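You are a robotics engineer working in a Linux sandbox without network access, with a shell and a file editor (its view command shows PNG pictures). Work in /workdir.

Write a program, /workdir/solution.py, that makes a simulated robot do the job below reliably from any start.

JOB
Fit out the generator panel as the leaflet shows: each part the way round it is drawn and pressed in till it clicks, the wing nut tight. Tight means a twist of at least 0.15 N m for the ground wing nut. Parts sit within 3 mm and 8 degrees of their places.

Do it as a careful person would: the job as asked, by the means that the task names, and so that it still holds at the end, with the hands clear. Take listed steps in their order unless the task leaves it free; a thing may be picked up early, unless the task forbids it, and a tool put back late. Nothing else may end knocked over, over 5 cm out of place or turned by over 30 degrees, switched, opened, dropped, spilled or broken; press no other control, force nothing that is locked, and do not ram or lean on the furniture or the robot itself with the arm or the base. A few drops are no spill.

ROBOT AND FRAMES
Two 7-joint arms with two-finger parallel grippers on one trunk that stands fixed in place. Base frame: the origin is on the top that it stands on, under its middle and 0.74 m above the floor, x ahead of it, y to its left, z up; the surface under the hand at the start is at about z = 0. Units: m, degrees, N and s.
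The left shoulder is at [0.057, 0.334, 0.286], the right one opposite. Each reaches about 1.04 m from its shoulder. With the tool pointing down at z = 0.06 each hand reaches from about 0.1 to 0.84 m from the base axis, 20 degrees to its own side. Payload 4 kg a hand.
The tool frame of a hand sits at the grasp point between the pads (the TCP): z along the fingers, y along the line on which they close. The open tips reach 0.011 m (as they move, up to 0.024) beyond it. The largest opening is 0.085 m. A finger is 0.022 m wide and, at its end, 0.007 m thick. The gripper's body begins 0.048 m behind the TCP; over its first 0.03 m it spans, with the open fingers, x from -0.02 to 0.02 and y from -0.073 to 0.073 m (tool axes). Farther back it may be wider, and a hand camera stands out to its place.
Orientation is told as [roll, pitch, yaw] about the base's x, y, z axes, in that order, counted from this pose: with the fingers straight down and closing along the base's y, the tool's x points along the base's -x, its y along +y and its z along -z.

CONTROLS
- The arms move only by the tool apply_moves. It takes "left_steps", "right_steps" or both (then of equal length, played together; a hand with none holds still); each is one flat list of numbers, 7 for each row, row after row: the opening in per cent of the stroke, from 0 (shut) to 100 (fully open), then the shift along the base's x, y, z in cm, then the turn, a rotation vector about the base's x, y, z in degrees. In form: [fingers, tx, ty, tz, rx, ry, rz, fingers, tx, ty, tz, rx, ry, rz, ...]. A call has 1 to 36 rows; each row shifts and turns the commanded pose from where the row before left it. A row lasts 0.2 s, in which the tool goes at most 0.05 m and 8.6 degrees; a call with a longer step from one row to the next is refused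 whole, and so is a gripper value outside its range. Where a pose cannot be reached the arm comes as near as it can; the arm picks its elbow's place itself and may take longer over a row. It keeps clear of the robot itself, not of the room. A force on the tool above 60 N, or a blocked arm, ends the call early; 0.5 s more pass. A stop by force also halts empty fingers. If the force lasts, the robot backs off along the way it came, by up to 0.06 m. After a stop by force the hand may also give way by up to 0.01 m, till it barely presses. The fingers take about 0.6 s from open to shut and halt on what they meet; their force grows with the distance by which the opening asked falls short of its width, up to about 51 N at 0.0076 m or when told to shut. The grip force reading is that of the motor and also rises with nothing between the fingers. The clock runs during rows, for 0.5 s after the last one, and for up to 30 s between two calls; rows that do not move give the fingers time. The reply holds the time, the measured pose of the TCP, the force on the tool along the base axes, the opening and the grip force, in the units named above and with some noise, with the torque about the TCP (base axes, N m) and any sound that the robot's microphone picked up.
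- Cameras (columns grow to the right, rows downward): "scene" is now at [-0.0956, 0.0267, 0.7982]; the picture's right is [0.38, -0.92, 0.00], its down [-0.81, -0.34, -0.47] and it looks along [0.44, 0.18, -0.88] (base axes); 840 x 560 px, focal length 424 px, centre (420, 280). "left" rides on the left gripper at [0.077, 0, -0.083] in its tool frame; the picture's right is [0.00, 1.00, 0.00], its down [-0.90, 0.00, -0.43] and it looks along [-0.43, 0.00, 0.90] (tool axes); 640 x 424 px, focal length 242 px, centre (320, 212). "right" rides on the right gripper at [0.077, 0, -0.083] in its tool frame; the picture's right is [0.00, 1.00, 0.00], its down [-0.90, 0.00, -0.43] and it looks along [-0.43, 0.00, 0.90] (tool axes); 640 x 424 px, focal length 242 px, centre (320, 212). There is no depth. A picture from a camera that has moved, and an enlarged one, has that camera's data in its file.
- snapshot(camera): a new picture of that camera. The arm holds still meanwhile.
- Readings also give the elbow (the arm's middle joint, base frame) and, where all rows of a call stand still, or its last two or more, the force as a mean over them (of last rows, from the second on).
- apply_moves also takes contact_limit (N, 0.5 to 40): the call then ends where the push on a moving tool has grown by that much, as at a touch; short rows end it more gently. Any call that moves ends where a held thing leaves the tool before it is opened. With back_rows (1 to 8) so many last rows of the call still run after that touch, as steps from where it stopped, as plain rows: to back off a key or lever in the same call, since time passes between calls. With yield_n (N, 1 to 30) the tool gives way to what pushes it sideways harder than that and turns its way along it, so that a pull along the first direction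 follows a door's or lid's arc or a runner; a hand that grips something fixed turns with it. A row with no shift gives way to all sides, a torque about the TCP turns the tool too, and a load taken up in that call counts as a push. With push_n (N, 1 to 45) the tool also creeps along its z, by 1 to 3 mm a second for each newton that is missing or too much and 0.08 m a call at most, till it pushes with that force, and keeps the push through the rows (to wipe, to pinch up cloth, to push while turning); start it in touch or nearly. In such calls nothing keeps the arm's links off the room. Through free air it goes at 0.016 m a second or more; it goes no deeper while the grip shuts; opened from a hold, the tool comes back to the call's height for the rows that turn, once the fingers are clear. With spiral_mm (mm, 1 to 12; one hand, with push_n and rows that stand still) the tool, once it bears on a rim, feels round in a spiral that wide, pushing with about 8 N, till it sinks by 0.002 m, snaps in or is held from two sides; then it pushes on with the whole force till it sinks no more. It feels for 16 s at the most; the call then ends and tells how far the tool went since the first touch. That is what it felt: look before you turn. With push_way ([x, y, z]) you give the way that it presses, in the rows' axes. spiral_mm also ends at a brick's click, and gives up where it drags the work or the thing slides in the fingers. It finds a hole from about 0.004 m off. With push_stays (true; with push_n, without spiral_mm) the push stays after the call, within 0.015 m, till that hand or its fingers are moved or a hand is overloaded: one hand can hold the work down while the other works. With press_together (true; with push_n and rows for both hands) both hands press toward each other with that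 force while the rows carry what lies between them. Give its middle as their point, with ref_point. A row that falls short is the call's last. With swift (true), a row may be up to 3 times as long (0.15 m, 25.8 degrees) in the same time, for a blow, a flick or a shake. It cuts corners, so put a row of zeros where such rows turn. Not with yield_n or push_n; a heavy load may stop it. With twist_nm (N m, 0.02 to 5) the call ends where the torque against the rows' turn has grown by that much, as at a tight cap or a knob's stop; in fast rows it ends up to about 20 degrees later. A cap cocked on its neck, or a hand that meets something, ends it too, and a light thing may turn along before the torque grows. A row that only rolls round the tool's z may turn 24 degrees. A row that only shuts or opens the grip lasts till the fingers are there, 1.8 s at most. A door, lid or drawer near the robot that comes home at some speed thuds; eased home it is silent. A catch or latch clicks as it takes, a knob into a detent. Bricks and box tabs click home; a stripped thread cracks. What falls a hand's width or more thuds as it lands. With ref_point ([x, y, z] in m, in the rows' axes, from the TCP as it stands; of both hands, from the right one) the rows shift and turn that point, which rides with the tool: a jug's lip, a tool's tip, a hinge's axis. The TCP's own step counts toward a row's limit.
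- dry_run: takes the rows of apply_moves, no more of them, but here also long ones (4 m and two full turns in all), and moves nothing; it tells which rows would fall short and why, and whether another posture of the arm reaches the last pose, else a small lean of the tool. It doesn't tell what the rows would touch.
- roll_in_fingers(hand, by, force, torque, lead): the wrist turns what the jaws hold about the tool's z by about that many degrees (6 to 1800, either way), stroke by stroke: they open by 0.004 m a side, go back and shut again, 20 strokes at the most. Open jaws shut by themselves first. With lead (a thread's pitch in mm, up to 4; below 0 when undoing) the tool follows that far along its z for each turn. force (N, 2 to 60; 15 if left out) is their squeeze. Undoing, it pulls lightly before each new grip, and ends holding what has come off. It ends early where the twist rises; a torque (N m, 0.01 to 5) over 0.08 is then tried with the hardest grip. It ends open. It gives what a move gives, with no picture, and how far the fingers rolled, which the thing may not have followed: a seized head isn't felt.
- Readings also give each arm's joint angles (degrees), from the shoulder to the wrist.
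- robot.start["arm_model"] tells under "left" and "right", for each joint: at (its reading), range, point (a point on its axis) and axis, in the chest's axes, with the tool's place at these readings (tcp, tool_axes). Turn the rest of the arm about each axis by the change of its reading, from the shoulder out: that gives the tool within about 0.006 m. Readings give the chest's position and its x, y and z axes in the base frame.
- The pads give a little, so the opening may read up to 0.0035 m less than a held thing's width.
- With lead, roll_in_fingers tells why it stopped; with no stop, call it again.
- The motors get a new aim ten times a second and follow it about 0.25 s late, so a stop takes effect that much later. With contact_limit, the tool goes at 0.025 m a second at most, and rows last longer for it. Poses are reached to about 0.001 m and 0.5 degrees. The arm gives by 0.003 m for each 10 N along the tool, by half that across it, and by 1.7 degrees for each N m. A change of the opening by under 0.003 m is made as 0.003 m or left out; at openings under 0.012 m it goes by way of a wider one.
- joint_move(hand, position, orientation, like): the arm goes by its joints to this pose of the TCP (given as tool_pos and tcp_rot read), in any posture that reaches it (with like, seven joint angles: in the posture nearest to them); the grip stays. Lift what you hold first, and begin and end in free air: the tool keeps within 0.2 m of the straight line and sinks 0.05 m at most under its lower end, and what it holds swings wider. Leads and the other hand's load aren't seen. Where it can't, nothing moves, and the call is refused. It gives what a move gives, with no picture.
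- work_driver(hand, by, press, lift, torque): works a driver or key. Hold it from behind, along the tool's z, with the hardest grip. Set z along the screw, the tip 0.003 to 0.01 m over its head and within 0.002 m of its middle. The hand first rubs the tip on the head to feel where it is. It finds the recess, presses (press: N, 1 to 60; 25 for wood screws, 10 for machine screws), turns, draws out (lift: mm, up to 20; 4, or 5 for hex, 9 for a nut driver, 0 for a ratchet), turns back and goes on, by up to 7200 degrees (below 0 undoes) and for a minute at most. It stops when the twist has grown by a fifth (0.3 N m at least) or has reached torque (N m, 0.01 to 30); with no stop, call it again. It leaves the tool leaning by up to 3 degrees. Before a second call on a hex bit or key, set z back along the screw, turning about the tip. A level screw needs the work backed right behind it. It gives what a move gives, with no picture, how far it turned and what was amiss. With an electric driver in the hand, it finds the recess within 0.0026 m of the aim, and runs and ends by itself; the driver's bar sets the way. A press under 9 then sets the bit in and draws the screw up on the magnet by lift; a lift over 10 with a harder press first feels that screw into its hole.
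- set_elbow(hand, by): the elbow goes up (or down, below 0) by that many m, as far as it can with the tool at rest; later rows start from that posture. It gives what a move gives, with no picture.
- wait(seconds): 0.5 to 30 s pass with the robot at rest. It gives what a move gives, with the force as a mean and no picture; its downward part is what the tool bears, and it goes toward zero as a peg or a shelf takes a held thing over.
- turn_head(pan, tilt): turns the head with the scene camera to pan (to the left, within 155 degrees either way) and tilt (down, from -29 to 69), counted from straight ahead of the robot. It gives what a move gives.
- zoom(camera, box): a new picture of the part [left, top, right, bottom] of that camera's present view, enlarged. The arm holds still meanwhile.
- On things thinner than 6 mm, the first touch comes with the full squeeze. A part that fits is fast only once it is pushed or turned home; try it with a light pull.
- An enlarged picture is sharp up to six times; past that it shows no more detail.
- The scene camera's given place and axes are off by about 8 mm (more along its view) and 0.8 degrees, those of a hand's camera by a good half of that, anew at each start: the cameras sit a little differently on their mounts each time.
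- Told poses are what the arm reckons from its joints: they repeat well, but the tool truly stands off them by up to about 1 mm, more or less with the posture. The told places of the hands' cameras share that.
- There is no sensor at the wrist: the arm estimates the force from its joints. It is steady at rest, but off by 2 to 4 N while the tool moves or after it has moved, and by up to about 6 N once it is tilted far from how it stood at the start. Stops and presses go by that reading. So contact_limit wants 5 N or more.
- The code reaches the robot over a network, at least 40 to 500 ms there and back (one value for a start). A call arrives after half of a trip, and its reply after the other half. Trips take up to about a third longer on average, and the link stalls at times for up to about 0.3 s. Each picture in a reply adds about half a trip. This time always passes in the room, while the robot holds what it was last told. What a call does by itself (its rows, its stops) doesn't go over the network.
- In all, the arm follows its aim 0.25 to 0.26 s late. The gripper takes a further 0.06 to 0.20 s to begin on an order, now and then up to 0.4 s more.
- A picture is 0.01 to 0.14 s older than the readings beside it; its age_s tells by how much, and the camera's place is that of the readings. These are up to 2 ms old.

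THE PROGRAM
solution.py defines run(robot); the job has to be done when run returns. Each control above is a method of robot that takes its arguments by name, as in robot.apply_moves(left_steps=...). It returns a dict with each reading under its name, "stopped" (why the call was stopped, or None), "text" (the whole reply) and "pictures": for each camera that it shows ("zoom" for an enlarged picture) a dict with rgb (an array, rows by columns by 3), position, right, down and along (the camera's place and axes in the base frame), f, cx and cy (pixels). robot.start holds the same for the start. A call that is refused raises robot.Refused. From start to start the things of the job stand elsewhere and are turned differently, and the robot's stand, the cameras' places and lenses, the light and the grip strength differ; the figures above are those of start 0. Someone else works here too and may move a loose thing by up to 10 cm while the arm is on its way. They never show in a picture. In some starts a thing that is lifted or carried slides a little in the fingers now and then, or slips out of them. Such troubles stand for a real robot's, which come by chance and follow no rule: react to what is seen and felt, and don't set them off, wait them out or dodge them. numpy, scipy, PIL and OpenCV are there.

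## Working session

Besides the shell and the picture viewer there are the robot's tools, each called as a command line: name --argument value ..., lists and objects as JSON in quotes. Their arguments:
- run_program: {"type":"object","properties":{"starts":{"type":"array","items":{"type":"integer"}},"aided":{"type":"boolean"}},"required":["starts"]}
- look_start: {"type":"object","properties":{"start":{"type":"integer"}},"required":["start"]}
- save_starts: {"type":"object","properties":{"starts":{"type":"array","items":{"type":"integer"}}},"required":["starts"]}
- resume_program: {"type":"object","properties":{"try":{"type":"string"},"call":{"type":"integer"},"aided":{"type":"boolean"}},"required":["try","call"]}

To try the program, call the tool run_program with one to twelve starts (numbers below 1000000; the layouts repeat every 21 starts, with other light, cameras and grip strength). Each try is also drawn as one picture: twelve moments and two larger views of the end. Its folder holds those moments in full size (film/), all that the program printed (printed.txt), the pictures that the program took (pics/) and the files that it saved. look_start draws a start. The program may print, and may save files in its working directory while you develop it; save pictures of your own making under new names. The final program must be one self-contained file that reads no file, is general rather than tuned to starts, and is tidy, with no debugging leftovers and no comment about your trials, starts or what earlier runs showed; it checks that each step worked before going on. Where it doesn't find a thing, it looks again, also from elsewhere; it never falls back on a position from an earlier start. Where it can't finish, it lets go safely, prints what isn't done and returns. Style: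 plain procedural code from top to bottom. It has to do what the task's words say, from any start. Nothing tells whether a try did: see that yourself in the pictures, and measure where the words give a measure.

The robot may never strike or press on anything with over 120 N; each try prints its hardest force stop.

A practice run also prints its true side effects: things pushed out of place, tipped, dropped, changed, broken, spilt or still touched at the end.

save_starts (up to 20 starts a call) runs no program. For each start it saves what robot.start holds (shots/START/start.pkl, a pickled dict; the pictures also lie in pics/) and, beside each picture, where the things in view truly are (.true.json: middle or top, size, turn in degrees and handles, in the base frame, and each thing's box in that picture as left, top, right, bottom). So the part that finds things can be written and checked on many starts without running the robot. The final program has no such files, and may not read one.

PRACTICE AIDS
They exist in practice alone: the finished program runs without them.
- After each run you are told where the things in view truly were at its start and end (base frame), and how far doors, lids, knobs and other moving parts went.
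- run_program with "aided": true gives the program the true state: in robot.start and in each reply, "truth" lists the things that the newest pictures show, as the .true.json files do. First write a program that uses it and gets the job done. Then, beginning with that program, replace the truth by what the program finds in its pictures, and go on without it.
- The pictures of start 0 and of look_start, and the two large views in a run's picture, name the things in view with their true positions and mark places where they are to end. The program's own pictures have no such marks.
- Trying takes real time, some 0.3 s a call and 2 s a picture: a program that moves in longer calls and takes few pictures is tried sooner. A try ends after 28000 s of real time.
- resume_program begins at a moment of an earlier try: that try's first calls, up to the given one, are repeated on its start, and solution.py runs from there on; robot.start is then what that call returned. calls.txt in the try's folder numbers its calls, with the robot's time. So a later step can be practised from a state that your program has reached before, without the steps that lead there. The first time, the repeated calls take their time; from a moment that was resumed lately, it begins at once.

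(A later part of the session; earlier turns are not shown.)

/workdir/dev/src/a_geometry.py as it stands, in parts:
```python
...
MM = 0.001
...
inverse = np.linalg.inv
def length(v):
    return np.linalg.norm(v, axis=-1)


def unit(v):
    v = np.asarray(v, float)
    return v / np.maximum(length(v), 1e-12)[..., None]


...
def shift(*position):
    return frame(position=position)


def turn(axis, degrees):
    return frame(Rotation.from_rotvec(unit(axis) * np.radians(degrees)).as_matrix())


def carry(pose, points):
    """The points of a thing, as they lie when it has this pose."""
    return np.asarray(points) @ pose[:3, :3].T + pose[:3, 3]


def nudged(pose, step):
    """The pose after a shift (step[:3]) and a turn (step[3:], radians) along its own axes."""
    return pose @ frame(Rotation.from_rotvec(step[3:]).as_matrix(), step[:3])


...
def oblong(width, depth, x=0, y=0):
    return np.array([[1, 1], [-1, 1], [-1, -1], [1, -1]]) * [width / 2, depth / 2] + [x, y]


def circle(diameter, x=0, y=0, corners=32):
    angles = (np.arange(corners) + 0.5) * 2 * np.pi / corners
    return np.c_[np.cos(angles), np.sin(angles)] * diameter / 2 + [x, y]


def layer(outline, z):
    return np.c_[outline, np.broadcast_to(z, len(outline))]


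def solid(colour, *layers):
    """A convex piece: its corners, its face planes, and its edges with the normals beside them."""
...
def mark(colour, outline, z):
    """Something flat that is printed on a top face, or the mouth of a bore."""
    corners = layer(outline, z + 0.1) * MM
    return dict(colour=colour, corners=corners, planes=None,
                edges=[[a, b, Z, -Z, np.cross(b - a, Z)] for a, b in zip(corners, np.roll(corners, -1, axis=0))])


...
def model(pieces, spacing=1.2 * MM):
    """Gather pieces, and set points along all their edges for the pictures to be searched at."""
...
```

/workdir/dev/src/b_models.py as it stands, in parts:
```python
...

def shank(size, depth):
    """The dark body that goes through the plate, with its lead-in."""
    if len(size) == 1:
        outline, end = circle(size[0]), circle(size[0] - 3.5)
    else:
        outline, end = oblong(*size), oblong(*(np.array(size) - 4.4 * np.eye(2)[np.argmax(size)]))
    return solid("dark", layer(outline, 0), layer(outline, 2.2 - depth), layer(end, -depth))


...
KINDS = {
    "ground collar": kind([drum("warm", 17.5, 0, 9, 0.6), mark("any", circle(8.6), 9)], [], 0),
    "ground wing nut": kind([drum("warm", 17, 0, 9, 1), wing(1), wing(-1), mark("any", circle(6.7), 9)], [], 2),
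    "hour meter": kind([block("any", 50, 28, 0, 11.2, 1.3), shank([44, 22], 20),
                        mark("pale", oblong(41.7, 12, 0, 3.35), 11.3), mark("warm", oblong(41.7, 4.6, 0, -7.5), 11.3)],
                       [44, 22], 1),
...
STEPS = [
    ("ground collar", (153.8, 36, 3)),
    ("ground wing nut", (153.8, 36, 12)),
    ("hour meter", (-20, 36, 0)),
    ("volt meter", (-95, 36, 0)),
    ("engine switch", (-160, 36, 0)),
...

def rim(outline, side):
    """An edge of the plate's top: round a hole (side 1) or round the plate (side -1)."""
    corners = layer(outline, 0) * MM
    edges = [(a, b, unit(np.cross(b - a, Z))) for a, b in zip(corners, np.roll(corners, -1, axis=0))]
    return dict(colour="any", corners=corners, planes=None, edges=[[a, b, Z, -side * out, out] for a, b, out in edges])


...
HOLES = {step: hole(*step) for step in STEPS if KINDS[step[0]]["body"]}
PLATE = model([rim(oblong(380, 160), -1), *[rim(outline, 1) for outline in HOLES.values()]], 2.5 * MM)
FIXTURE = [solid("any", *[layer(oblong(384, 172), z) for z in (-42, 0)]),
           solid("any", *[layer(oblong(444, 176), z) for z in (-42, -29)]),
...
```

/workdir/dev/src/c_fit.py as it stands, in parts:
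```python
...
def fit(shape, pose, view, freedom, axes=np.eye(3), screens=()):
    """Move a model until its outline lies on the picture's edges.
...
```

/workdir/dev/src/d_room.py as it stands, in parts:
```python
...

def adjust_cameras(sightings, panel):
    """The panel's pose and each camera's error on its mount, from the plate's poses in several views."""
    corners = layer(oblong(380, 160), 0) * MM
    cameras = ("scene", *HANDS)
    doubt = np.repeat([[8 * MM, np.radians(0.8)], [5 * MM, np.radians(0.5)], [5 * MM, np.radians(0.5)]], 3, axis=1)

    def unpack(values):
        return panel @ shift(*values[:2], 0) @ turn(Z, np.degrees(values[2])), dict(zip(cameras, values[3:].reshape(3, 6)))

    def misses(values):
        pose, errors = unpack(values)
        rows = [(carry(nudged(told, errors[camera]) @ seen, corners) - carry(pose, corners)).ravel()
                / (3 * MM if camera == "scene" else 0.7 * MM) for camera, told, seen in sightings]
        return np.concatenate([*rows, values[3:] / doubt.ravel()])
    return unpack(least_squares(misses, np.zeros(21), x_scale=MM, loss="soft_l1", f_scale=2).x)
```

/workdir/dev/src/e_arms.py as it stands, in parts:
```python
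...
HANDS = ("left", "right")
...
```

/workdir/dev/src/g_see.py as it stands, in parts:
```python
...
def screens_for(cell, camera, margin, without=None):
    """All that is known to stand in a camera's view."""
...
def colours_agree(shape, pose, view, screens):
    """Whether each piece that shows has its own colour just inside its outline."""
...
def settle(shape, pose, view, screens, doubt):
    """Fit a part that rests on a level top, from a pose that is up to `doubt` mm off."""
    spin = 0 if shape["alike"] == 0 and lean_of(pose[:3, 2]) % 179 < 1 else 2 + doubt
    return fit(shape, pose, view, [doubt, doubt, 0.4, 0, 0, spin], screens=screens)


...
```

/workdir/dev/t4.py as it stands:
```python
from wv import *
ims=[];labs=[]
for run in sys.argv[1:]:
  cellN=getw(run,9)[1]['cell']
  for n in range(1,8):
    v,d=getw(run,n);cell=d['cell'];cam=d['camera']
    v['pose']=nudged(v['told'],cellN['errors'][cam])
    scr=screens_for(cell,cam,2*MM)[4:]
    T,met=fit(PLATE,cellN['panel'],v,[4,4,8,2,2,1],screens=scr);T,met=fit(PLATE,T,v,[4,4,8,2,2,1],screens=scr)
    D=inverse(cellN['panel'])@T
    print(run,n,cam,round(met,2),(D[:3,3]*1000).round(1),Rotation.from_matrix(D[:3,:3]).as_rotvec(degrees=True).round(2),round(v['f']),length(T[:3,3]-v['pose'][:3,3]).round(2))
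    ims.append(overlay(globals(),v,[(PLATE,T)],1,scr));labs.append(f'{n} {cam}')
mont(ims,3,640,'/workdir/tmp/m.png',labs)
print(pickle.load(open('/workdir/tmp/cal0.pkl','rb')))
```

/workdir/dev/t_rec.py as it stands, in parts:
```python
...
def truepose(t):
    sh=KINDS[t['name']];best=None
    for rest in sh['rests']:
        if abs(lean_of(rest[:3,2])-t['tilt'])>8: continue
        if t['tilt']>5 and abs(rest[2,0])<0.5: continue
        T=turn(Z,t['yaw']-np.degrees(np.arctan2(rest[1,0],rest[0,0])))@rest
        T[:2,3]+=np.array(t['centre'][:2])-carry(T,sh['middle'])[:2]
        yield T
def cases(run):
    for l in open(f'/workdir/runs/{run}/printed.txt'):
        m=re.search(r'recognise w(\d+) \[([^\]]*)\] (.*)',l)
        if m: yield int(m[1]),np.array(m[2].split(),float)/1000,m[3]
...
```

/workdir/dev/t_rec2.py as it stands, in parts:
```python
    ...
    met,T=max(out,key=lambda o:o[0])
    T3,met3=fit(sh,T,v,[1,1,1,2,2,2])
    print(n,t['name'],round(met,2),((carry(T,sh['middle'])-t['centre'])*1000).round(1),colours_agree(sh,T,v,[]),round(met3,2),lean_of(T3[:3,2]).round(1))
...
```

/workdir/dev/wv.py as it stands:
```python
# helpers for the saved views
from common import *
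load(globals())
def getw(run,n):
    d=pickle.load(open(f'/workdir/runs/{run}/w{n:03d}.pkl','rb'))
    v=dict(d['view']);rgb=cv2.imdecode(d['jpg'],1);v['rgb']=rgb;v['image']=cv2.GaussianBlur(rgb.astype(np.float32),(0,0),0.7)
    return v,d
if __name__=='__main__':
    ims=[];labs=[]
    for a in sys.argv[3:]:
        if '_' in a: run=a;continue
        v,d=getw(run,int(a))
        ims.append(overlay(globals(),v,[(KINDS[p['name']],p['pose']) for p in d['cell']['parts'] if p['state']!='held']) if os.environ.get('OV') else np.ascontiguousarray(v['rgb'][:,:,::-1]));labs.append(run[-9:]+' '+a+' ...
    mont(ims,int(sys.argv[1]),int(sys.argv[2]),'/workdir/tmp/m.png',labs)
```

View /workdir/tmp/m.png

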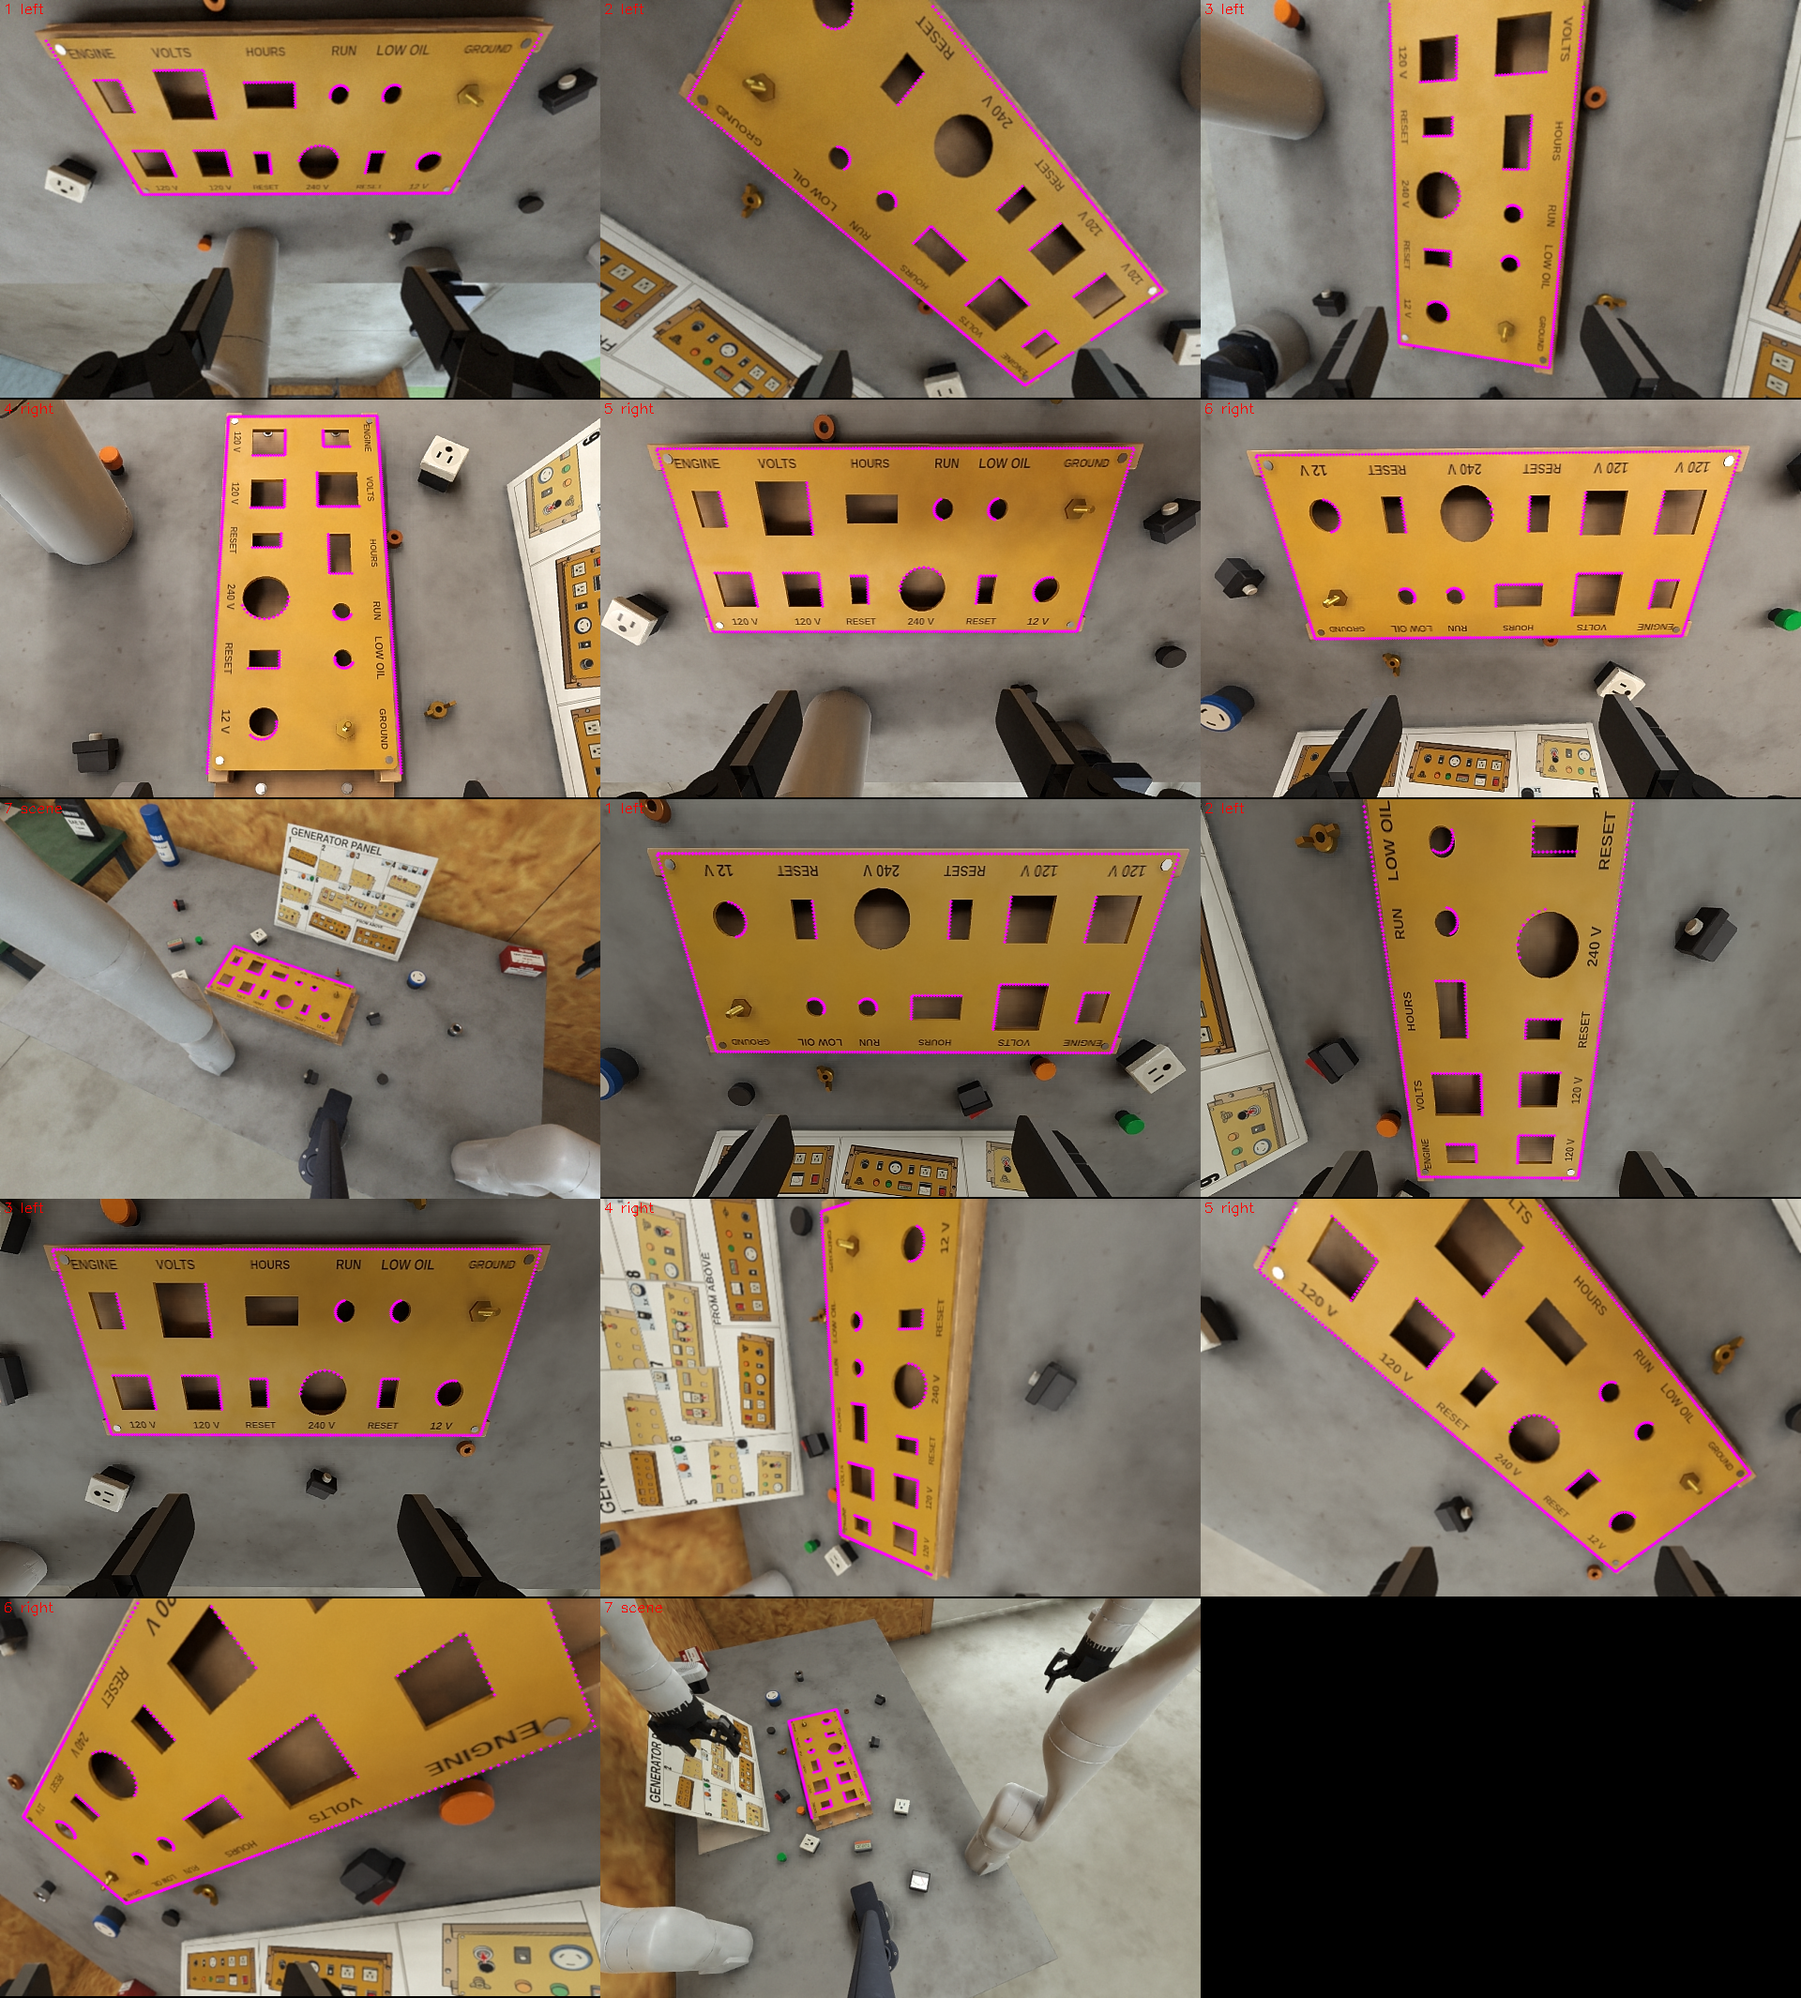

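```bash
cd /workdir; python3 - <<'E'
import re
p='dev/src/b_models.py';s=open(p).read()
s=s.replace('''    if len(size) == 1:
        outline, end = circle(size[0]), circle(size[0] - 3.5)
    else:
        outline, end = oblong(*size), oblong(*(np.array(size) - 4.4 * np.eye(2)[np.argmax(size)]))
    return solid("dark", layer(outline, 0), layer(outline, 2.2 - depth), layer(end, -depth))''','''    return solid("dark", layer(section(size), 0), layer(section(size), 2.2 - depth), layer(section(size, -4), -depth))''')
s=s.replace('''def shank(size, depth):''','''def section(size, grown=0):
    return (circle if len(size) == 1 else oblong)(*(np.array(size) + grown))


def shank(size, depth):''')
a=s.index('def rim(outline, side)');b=s.index('FIXTURE =')
s=s[:a]+'''HOLES = {(name, seat): section(KINDS[name]["body"], 0.8) + seat[:2] for name, seat in STEPS if KINDS[name]["body"]}
PLATE = model([mark("any", oblong(380, 160), -0.1), *[mark("dark", hole, -0.1) for hole in HOLES.values()]], 2.5 * MM)
'''+s[b:]
open(p,'w').write(s)
E
cd dev; python3 t4.py 012_start0 012_start1
```

```text
012_start0 1 left 0.86 [ 0.2 -0.8 -0.3] [-0.05 -0.01  0.05] 258 0.25
012_start0 2 left 0.78 [-0.2 -1.1 -0.4] [0.38 0.08 0.  ] 338 0.26
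012_start0 3 left 0.8 [-0.3 -0.7  0.2] [-1.01 -0.03  0.04] 296 0.26
012_start0 4 right 0.78 [-3.8  0.6  0.5] [-0.23  0.8   0.15] 436 0.42
012_start0 5 right 0.84 [-0.9  1.  -1.7] [0.17 0.19 0.02] 282 0.25
012_start0 6 right 0.86 [-0.2  1.3 -1.7] [-0.39 -0.13  0.03] 287 0.26
012_start0 7 scene 0.82 [ 1.3 -2.   2.2] [ 0.77 -0.11 -0.11] 424 0.86
012_start1 1 left 0.86 [ 0.2  0.4 -0.9] [ 0.33  0.07 -0.04] 304 0.25
012_start1 2 left 0.77 [-0.4  0.1 -0.9] [ 0.08  0.08 -0.04] 338 0.25
012_start1 3 left 0.86 [ 0.2 -0.5 -0.8] [-0.25  0.   -0.04] 284 0.25
012_start1 4 right 0.69 [-1.1  0.1 -0.9] [ 0.15 -0.02  0.01] 381 0.42
012_start1 5 right 0.71 [-0.7  0.1 -0.7] [-0.11 -0.02  0.04] 335 0.26
012_start1 6 right 0.8 [-0.2 -0.2 -0.6] [ 0.2   0.22 -0.03] 352 0.26
012_start1 7 scene 0.84 [ 0.2 -0.  -0.2] [ 0.86  0.89 -0.08] 422 0.95
{'left': array([-0.0072, -0.0057, -0.003 ,  0.0001, -0.0106,  0.0093]), 'right': array([-0.0012, -0.0045,  0.0054, -0.0043, -0.0004,  0.0052]), 'panel': array([ 0.2945,  0.2491, -1.5728])}
```

```bash
cd /workdir; python3 - <<'E'
p='dev/src/d_room.py';s=open(p).read()
a=s.index('def adjust_cameras')
s=s[:a]+'''def adjust_cameras(sightings, panel):
    """The panel's pose and each camera's error on its mount, from the plate's poses in several views."""
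    corners = layer(oblong(330, 130), 0) * MM
    cameras = ("scene", *HANDS)
    doubt = np.array([[6, 6, 12, 10, 10, 10], [4, 4, 7, 7, 7, 7], [4, 4, 7, 7, 7, 7]]) * MM

    def unpack(values):
        return panel @ shift(*values[:2], 0) @ turn(Z, np.degrees(values[2])), dict(zip(cameras, values[3:].reshape(3, 6)))

    def misses(values):
        pose, errors = unpack(values)
        rows = [values[3:] / doubt.ravel()]
        for camera, told, seen in sightings:
            expected, found = carry(inverse(nudged(told, errors[camera])) @ pose, corners), carry(seen, corners)
            rows += [((unit(expected) - unit(found)) * length(found)[:, None]).ravel() / (0.4 * MM)]
        return np.concatenate(rows)
    return unpack(least_squares(misses, np.zeros(21), x_scale=MM, loss="soft_l1", f_scale=2).x)
'''
open(p,'w').write(s)
E
cat > dev/t5.py <<'E'
from t_rec import *
for run in sys.argv[1:]:
  cellN=getw(run,9)[1]['cell'];S=[]
  for n in range(1,8):
    v,d=getw(run,n);cell=d['cell'];cam=d['camera']
    v['pose']=nudged(v['told'],cellN['errors'][cam])
    scr=screens_for(cell,cam,2*MM)[4:]
    T,met=fit(PLATE,cellN['panel'],v,[8,8,8,1,1,1],screens=scr);T,met=fit(PLATE,T,v,[4,4,8,2,2,1],screens=scr)
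    S.append((cam,v['told'],inverse(v['pose'])@T))
  P,E=adjust_cameras(S,cellN['panel']);print(P[:2,3],np.degrees(np.arctan2(P[1,0],P[0,0])),{k:(e*1000).round(1) for k,e in E.items()})
  for cam,told,seen in S:
    D=inverse(P)@nudged(told,E[cam])@seen;print(cam,(D[:3,3]*1000).round(1),Rotation.from_matrix(D[:3,:3]).as_rotvec(degrees=True).round(2))
  for n,place,res in cases(run):
    v,d=getw(run,n);cell=d['cell'];v['pose']=nudged(v['told'],E[d['camera']])
    t=min([t for t in cell['readings']['truth'] if t['name'] in KINDS],key=lambda t:length((np.array(t['centre'])-place)[:2]));sh=KINDS[t['name']];out=[]
    for T0 in truepose(t):
      for h in (0,180):
        m=carry(T0,sh['middle']);T=shift(*m)@turn(Z,h)@shift(*-m)@T0
        T2,met=fit(sh,T,v,[6,6,0.4,0,0,2]);T2,met=settle(sh,T2,v,[],1);out.append((met,T2))
    met,T=max(out,key=lambda o:o[0])
    print(n,d['camera'],t['name'],round(met,2),((carry(T,sh['middle'])-t['centre'])*1000).round(1),colours_agree(sh,T,v,[]),length(T[:3,3]-v['pose'][:3,3]).round(2))
E
cd dev; python3 t5.py 012_start0 012_start1
```

```text
[0.2947 0.2496] -89.88261195201879 {'scene': array([-0.4, -7.5, 20.3, -6.9, -0.5, -1.8]), 'left': array([-7.7, -5.2, -3.2,  1.4, -9.7,  5.8]), 'right': array([-0.5, -3.8,  4.9, -4. , -4.3,  1.5])}
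left [ 0.3 -0.7  0.1] [-0.05  0.04  0.01]
left [ 0.3 -1.  -0. ] [ 0.34  0.11 -0.04]
left [ 0.1 -0.8  0.6] [-0.84  0.04 -0.02]
right [0.4 1.  1.9] [-0.25 -0.48  0.25]
right [-0.   1.1  0.1] [-0.75  0.36 -0.12]
right [-0.3  1.2  0.2] [ 0.53 -0.3  -0.12]
scene [-0.1  0.3 -0.6] [0.44 0.14 0.04]
9 scene round outlet 0.84 [ 0.3  0.5 -0.5] True 0.96
10 scene square outlet 0.88 [-0.6 -0.7 -0.6] True 1.0
11 scene accessory port 0.75 [ 0.   0.5 -0.4] True 0.92
12 scene reset breaker 0.6 [ 1.2  0.1 -0.4] True 0.8
13 scene engine switch 0.73 [-2.  -2.3 -0.5] True 1.17
14 scene green pilot light 0.82 [-0.9 -1.9 -0.6] True 1.04
15 scene reset breaker 0.52 [ 0.7  0.7 -0.4] True 0.87
16 scene dust cap 0.94 [ 0.5  0.6 -0.2] True 0.82
17 scene ground wing nut 0.73 [-0.2  0.4 -0.6] True 0.94
18 scene hour meter 0.86 [-0.9 -2.1 -0.3] True 1.05
20 right square outlet 0.76 [ 0.6 -0.2 -0.7] True 0.3
21 right orange pilot light 0.78 [ 1.1 -0.1 -0.1] True 0.28
22 right reset breaker 0.61 [ 1.3 -0.5  0. ] True 0.4
24 right ground collar 0.78 [ 0.9 -0.1 -0.5] True 0.27
25 right ground wing nut 0.75 [ 2.   0.3 -0.3] True 0.33
27 right reset breaker 0.59 [ 0.9 -0.3  0.2] True 0.34
28 right reset breaker 0.35 [-1.  -1.  -0.2] True 0.43
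29 right dust cap 0.62 [-0.6 -1.   0.6] True 0.46
30 right accessory port 0.7 [ 0.7 -0.7  0.2] True 0.48
32 right ground wing nut 0.72 [ 2.2 -0.1 -0.2] True 0.36
34 right ground wing nut 0.71 [ 2.  -0.4 -0.1] True 0.35
37 left volt meter 0.75 [-0.4 -1.5 -0.7] True 0.25
38 left reset breaker 0.56 [-0.2 -3.8 -0.1] True 0.64
39 left reset breaker 0.55 [-0.2 -3.9 -0.1] True 0.64
41 right square outlet 0.73 [1.1 0.3 0.1] False 0.33
42 right orange pilot light 0.77 [-4.2  1.2 -0.2] True 0.57
45 right accessory port 0.74 [ 1.4  0.4 -0.2] True 0.51
46 right reset breaker 0.73 [ 0.4 -0.9 -0.2] True 0.4
48 right ground wing nut 0.74 [ 2.   0.4 -0.4] True 0.32
49 right square outlet 0.62 [-1.2  0.2 -0.5] True 0.43
52 left square outlet 0.79 [-1.4 -1.7 -0.1] True 0.39
[ 0.4995 -0.004 ] 0.11889443317265223 {'scene': array([  0.7,  22.5,   8.8,  19.7,   3.9, -10.4]), 'left': array([-0.1, -3. ,  9. ,  1.4, -5.9, -2. ]), 'right': array([-1.1, -5.5, -1.7, -0.7,  4.4,  2. ])}
left [ 0.5  0.1 -0.1] [0.33 0.02 0.  ]
left [ 0.4  0.1 -0. ] [ 0.13  0.08 -0.  ]
left [0.7 0.  0. ] [-0.25  0.04 -0.  ]
right [-0.6 -0.1 -0.1] [ 0.22 -0.13 -0.06]
right [-0.3 -0.1  0.1] [-0.06  0.1   0.06]
right [-0.2 -0.1  0.1] [ 0.08  0.26 -0.11]
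scene [-2.6 -0.1  3.5] [0.26 0.41 0.02]
9 scene volt meter 0.48 [ 5.2  4.4 -0.4] True 0.78
10 scene square outlet 0.47 [ 1.6 -1.5 -0.8] True 0.85
11 scene volt meter 0.48 [ 5.9  5.5 -0.4] True 0.78
12 scene square outlet 0.58 [ 1.9  4.4 -1. ] True 0.86
13 scene engine switch 0.71 [ 0.3 -2.1 -0.8] True 0.95
14 scene orange pilot light 0.72 [ 1.4 -1.5 -0.9] True 0.91
15 scene reset breaker 0.62 [ 1.3  3.3 -0.5] True 1.01
16 scene hour meter 0.55 [ 2.6  0.2 -0.4] True 0.82
17 scene green pilot light 0.57 [ 2.8 -3.7 -0.8] True 0.87
18 scene reset breaker 0.62 [ 1.6  2.5 -0.3] True 1.15
19 scene round outlet 0.83 [ 2.5 -0.7 -0.5] True 1.22
20 scene accessory port 0.82 [ 4.2  0.2 -0.4] True 1.29
21 scene dust cap 0.75 [-0.  -1.9 -0.1] True 1.13
22 scene ground wing nut 0.77 [-0.2 -1.4 -0.6] True 1.06
23 scene ground collar 0.79 [ 1.6  1.4 -0.3] True 1.13
25 left engine switch 0.7 [-0.5  1.1 -0.2] True 0.34
26 left reset breaker 0.65 [ 0.9  1.5 -0.5] True 0.43
27 left square outlet 0.76 [-0.3  0.9 -0.1] True 0.48
28 left green pilot light 0.79 [-0.3  1.1 -0.5] True 0.49
29 left hour meter 0.81 [ 0.7  0.3 -0.3] True 0.56
31 left engine switch 0.63 [-1.1  1.2  0.4] True 0.3
32 left volt meter 0.44 [-0.   0.3 -0.6] True 0.4
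34 left reset breaker 0.71 [ 1.   1.6 -0.4] True 0.45
35 left engine switch 0.68 [-0.3  1.1 -0.1] True 0.38
37 left engine switch 0.7 [-0.5  1.4 -0.1] True 0.31
38 left reset breaker 0.63 [ 0.9  1.9 -0.2] True 0.41
40 left square outlet 0.82 [-0.1  1.2 -0.3] True 0.25
41 left volt meter 0.7 [ 0.   0.7 -0.5] True 0.33
42 left engine switch 0.65 [-1.3  1.   0.1] True 0.38
44 left engine switch 0.67 [-0.7  1.3 -0.1] True 0.25
49 left reset breaker 0.65 [ 1.   1.7 -0.3] True 0.4
51 left reset breaker 0.69 [ 1.2  1.9 -0.3] True 0.47
```

```bash
cd /workdir/dev; sed -i 's/T3,met3=fit(sh,T,v,\[1,1,1,2,2,2\])/T3,met3=fit(sh,T,v,[5,5,6,0,0,1]);T=T3/' t_rec2.py; python3 t_rec2.py 012_start0 12 15 22 38 46 27 29 30 012_start1 13 15 18 25 26 42 35 49; cat dims.py
```

```text
12 reset breaker 0.59 [-2.7 -0.1  3. ] True 0.6 79.8
15 reset breaker 0.5 [-4.6 -1.5  5.3] True 0.51 79.8
22 reset breaker 0.53 [ 0.4  3.  -2.2] True 0.54 79.8
38 reset breaker 0.57 [-1.6 -0.6  0.3] True 0.57 79.8
46 reset breaker 0.59 [ 1.   1.5 -4.2] True 0.68 79.8
27 reset breaker 0.57 [ 0.7  1.3 -2.6] True 0.59 79.8
29 dust cap 0.58 [ 1.7  3.2 -2.5] True 0.62 0.0
30 accessory port 0.41 [-0.3  2.8 -5.7] True 0.68 0.0
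13 engine switch 0.67 [ 7.9 -0.2 -8.8] True 0.78 79.8
15 reset breaker 0.59 [ 3.3  4.  -5.3] True 0.62 79.8
18 reset breaker 0.66 [-4.3  4.9 -0.4] True 0.66 79.8
25 engine switch 0.71 [-0.5  1.5 -0.7] True 0.71 79.8
26 reset breaker 0.65 [ 0.   1.7 -1.2] True 0.65 79.8
42 engine switch 0.67 [-1.7  0.6 -0.3] True 0.67 79.8
35 engine switch 0.69 [-0.   1.5 -0.3] True 0.69 79.8
49 reset breaker 0.66 [ 0.4  2.3 -0.6] True 0.66 79.8
from common import *
from scipy.spatial import cKDTree
load(globals(),'c')
def sbody(w,d,L,ch,ax):
    cw,cd=(2*ch,0) if ax=='x' else (0,2*ch) if ax=='y' else (2*ch,2*ch)
    return solid('dark',layer(oblong(w,d),0),layer(oblong(w,d),-L+ch),layer(oblong(w-cw,d-cd),-L))
def rbody(D,L,ch): return solid('dark',layer(circle(D),0),layer(circle(D),-L+ch),layer(circle(D-2*ch),-L))
def arc(r0,r1,a,da):
    t=np.radians(a+np.linspace(-da,da,5));u=np.c_[np.cos(t),np.sin(t)]
    return np.r_[u*r1,u[::-1]*r0]
K={}
K['reset_breaker']=(dict(w=22,d=34,h=10,b=1.2,bw=16,bd=28,L=18,ch=2,D=11,y=0,H=17,b2=.8),lambda p:[block('dark',p['w'],p['d'],0,p['h'],p['b']),sbody(p['bw'],p['bd'],p['L'],p['ch'],'y'),drum('',p['D'],p['h']-1,p['H'],p['b2'],0,p['y'])])
K['engine_switch']=(dict(w=28,d=34,h=9,b=1.2,bw=22,bd=28,L=18,ch=2,rw=18,rd=24,h0=11.5,h1=17),lambda p:[block('dark',p['w'],p['d'],0,p['h'],p['b']),sbody(p['bw'],p['bd'],p['L'],p['ch'],'y'),solid('',layer(oblong(p['rw'],p['rd']),p['h']),layer(oblong(p['rw'],p['rd']),[p['h1'],p['h1'],p['h0'],p['h0']]))])
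K['round_outlet']=(dict(D=50,h=12.5,b=1.2,bD=44,L=24,ch=2,wD=41,r0=11,r1=14,da=24,a=90),lambda p:[drum('',p['D'],0,p['h'],p['b']),rbody(p['bD'],p['L'],p['ch']),mark('pale',circle(p['wD']),p['h'])]+[mark('dark',arc(p['r0'],p['r1'],p['a']+k*120,p['da']),p['h']) for k in range(3)])
K['accessory_port']=(dict(D=31,h=11,b=.5,bD=25,L=22,ch=2,i=21,j=19,jz=1.2),lambda p:[drum('',p['D'],0,p['h'],p['b']),rbody(p['bD'],p['L'],p['ch']),mark('',circle(p['i']),p['h'])])
K['dust_cap']=(dict(D=27,h=11,b=1.2,bD=18,L=7,ch=1),lambda p:[drum('dark',p['D'],0,p['h'],p['b']),rbody(p['bD'],p['L'],p['ch'])])
K['green_pilot_light']=(dict(D=22,h=13,b=1.2,bD=16,L=12,ch=2),lambda p:[drum('',p['D'],0,p['h'],p['b']),rbody(p['bD'],p['L'],p['ch'])])
K['square_outlet']=(dict(w=40,d=40,h=11,b=1.2,bw=34,bd=34,L=21.5,ch=2,sx=6.5,sy=4,sw=2.5,l0=10,l1=8,D=8,y=-7.5),lambda p:[block('',p['w'],p['d'],0,p['h'],p['b']),sbody(p['bw'],p['bd'],p['L'],p['ch'],'x'),mark('dark',oblong(p['sw'],p['l0'],-p['sx'],p['sy']),p['h']),mark('dark',oblong(p['sw'],p['l1'],p['sx'],p['sy']),p['h']),mark('dark',circle(p['D'],0,p['y']),p['h'])])
K['volt_meter']=(dict(w=48,d=48,h=11,b=1.2,bw=42,bd=42,L=23,ch=2,dw=40,dd=29,dy=5.5),lambda p:[block('dark',p['w'],p['d'],0,p['h'],p['b']),sbody(p['bw'],p['bd'],p['L'],p['ch'],'x'),mark('pale',oblong(p['dw'],p['dd'],0,p['dy']),p['h'])])
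K['hour_meter']=(dict(w=50,d=28,h=11,b=1.2,bw=44,bd=22,L=20,ch=2,dw=42,dd=12,dy=3,od=4.5,oy=-7.5),lambda p:[block('',p['w'],p['d'],0,p['h'],p['b']),sbody(p['bw'],p['bd'],p['L'],p['ch'],'x'),mark('pale',oblong(p['dw'],p['dd'],0,p['dy']),p['h']),mark('',oblong(p['dw'],p['od'],0,p['oy']),p['h'])])
def wing(p,s):
    o=[(p['x0'],p['z0']),(p['x1'],p['z1']),(p['x2'],p['z2']),(p['x3'],p['H']),(p['x4'],p['H']),(p['x0'],p['z5'])]
    return solid('',*[np.array([[s*x,y,z] for x,z in o]) for y in (-p['t']/2,p['t']/2)])
K['ground_wing_nut']=(dict(D=17,h=9,b=1,i=6.5,t=3.5,x0=5.5,z0=2,x1=14,z1=6,x2=17,z2=13,x3=15,H=17,x4=9,z5=9),lambda p:[drum('',p['D'],0,p['h'],p['b']),wing(p,1),wing(p,-1),mark('',circle(p['i']),p['h'])])
cal=pickle.load(open('tmp/cal0.pkl','rb'))
truth=json.load(open('shots/0/pics/000_scene.true.json'))['things']
for name in sys.argv[1:]:
    p,mk=K[name];p=dict(p)
    V=[oldview(globals(),c,nudged(np.eye(4),cal[c['hand']])) for c in [pickle.load(open(f,'rb')) for f in sorted(glob.glob(f'runs/007_start0/v*_{name}_*.pkl'))]]
    c0=point_under(V[0],[320,212],0.015)
    t=min([t for t in truth if t['name']==name.replace('_',' ')],key=lambda t:length(np.array(t['centre'])-c0))
    M=model(mk(p))
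    cands=[shift(*t['centre'])@turn(Z,t['yaw'])@shift(*-M['middle'])] if not t['tilt'] else [shift(*t['centre'])@turn(Z,t['yaw']+a)@turn(Y,s*79)@shift(*-M['middle']) for s in(1,-1) for a in (0,180)]
    if name=='round_outlet': cands=[cands[0]@turn(Z,a) for a in (0,30,60,90)]
    res=[[fit(M,T,v,[1,1,.5,.3,.3,.5]) for v in V] for T in cands]
    k=np.argmax([sum(r[1] for r in R) for R in res]);T=cands[k];print(name,t,k)
    keys=list(p);p0=np.array([p[k] for k in keys],float);x=np.r_[p0,np.zeros(6+3*len(V))];n=len(keys);x[n+6:]=np.ravel([(carry(r[0],M['middle'])-carry(T,M['middle']))*1000 for r in res[k]])
    def build(x): return model(mk(dict(zip(keys,x[:n]))),.5*MM)
    def poses(x): 
        P=nudged(T,x[n:n+6]*[MM,MM,MM,.02,.02,.02]);return [shift(*x[n+6+3*i:][:3]*MM)@P for i in range(len(V))]
    for reach in (4,4,3,3,2.5,2,2,1.5,1.5):
        M=build(x);obs=[]
        for v,P in zip(V,poses(x)):
            ch=outline_points(M,P,v);q,nn,w=find_edges(M,P,v,ch,reach);obs.append((ch,q,nn,w))
        def resid(x,M2):
            r=[]
            for v,P,(ch,q,nn,w) in zip(V,poses(x),obs):
                if M2 is M: pts=M['points'][ch]
                else:
                    f=lambda m,i:np.c_[m['points'][i],m['first'][i]*.002+m['second'][i]*.002,m['owner'][i]]
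                    j=cKDTree(f(M2,slice(None))).query(f(M,ch))[1];d=M2['points'][j]-M['points'][ch]
                    d-=M2['along'][j]*(d*M2['along'][j]).sum(1)[:,None];d[length(d)>.2*MM]=0;pts=M['points'][ch]+d
                r.append(((project(v,carry(P,pts))-q)*nn).sum(1))
            return np.concatenate(r)
        r=resid(x,M);w=np.concatenate([o[3] for o in obs])
        J=np.array([(resid(x+.05*e,build(x+.05*e) if i<n else M)-r)/.05 for i,e in enumerate(np.eye(len(x)))]).T
        pr=np.r_[np.ones(n)/1.5,np.ones(6)/2,np.ones(3*len(V))/.4]**2;x00=np.r_[p0,np.zeros(len(x)-n)];dx=0*x
        for it in range(5):
            W=w/(1+((r+J@dx)/(reach))**2)/10
            H=J.T@(J*W[:,None])+np.diag(pr);dx=np.linalg.solve(H,-J.T@(W*r)-pr*(x-x00))
        x+=dx
    sd=np.sqrt(np.diag(np.linalg.inv(H)))
    print('  ',' '.join(f'{k}={a:.2f}({s:.1f})' for k,a,s in zip(keys,x,sd)),'med',np.median(abs(r)).round(2))
    M=build(x);P=nudged(T,x[n:n+6]*[MM,MM,MM,.02,.02,.02]);print('   lowest',carry(P,M['corners'])[:,2].min()*1000,'lean',lean_of(P[:3,2]),'offs',x[n+6:].round(1))
    M=model(mk(dict(zip(keys,x[:n]))))
    mont([overlay(globals(),v,[(M,P)]) for v,P in zip(V,poses(x))],3,640,f'tmp/d_{name}.png')
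```

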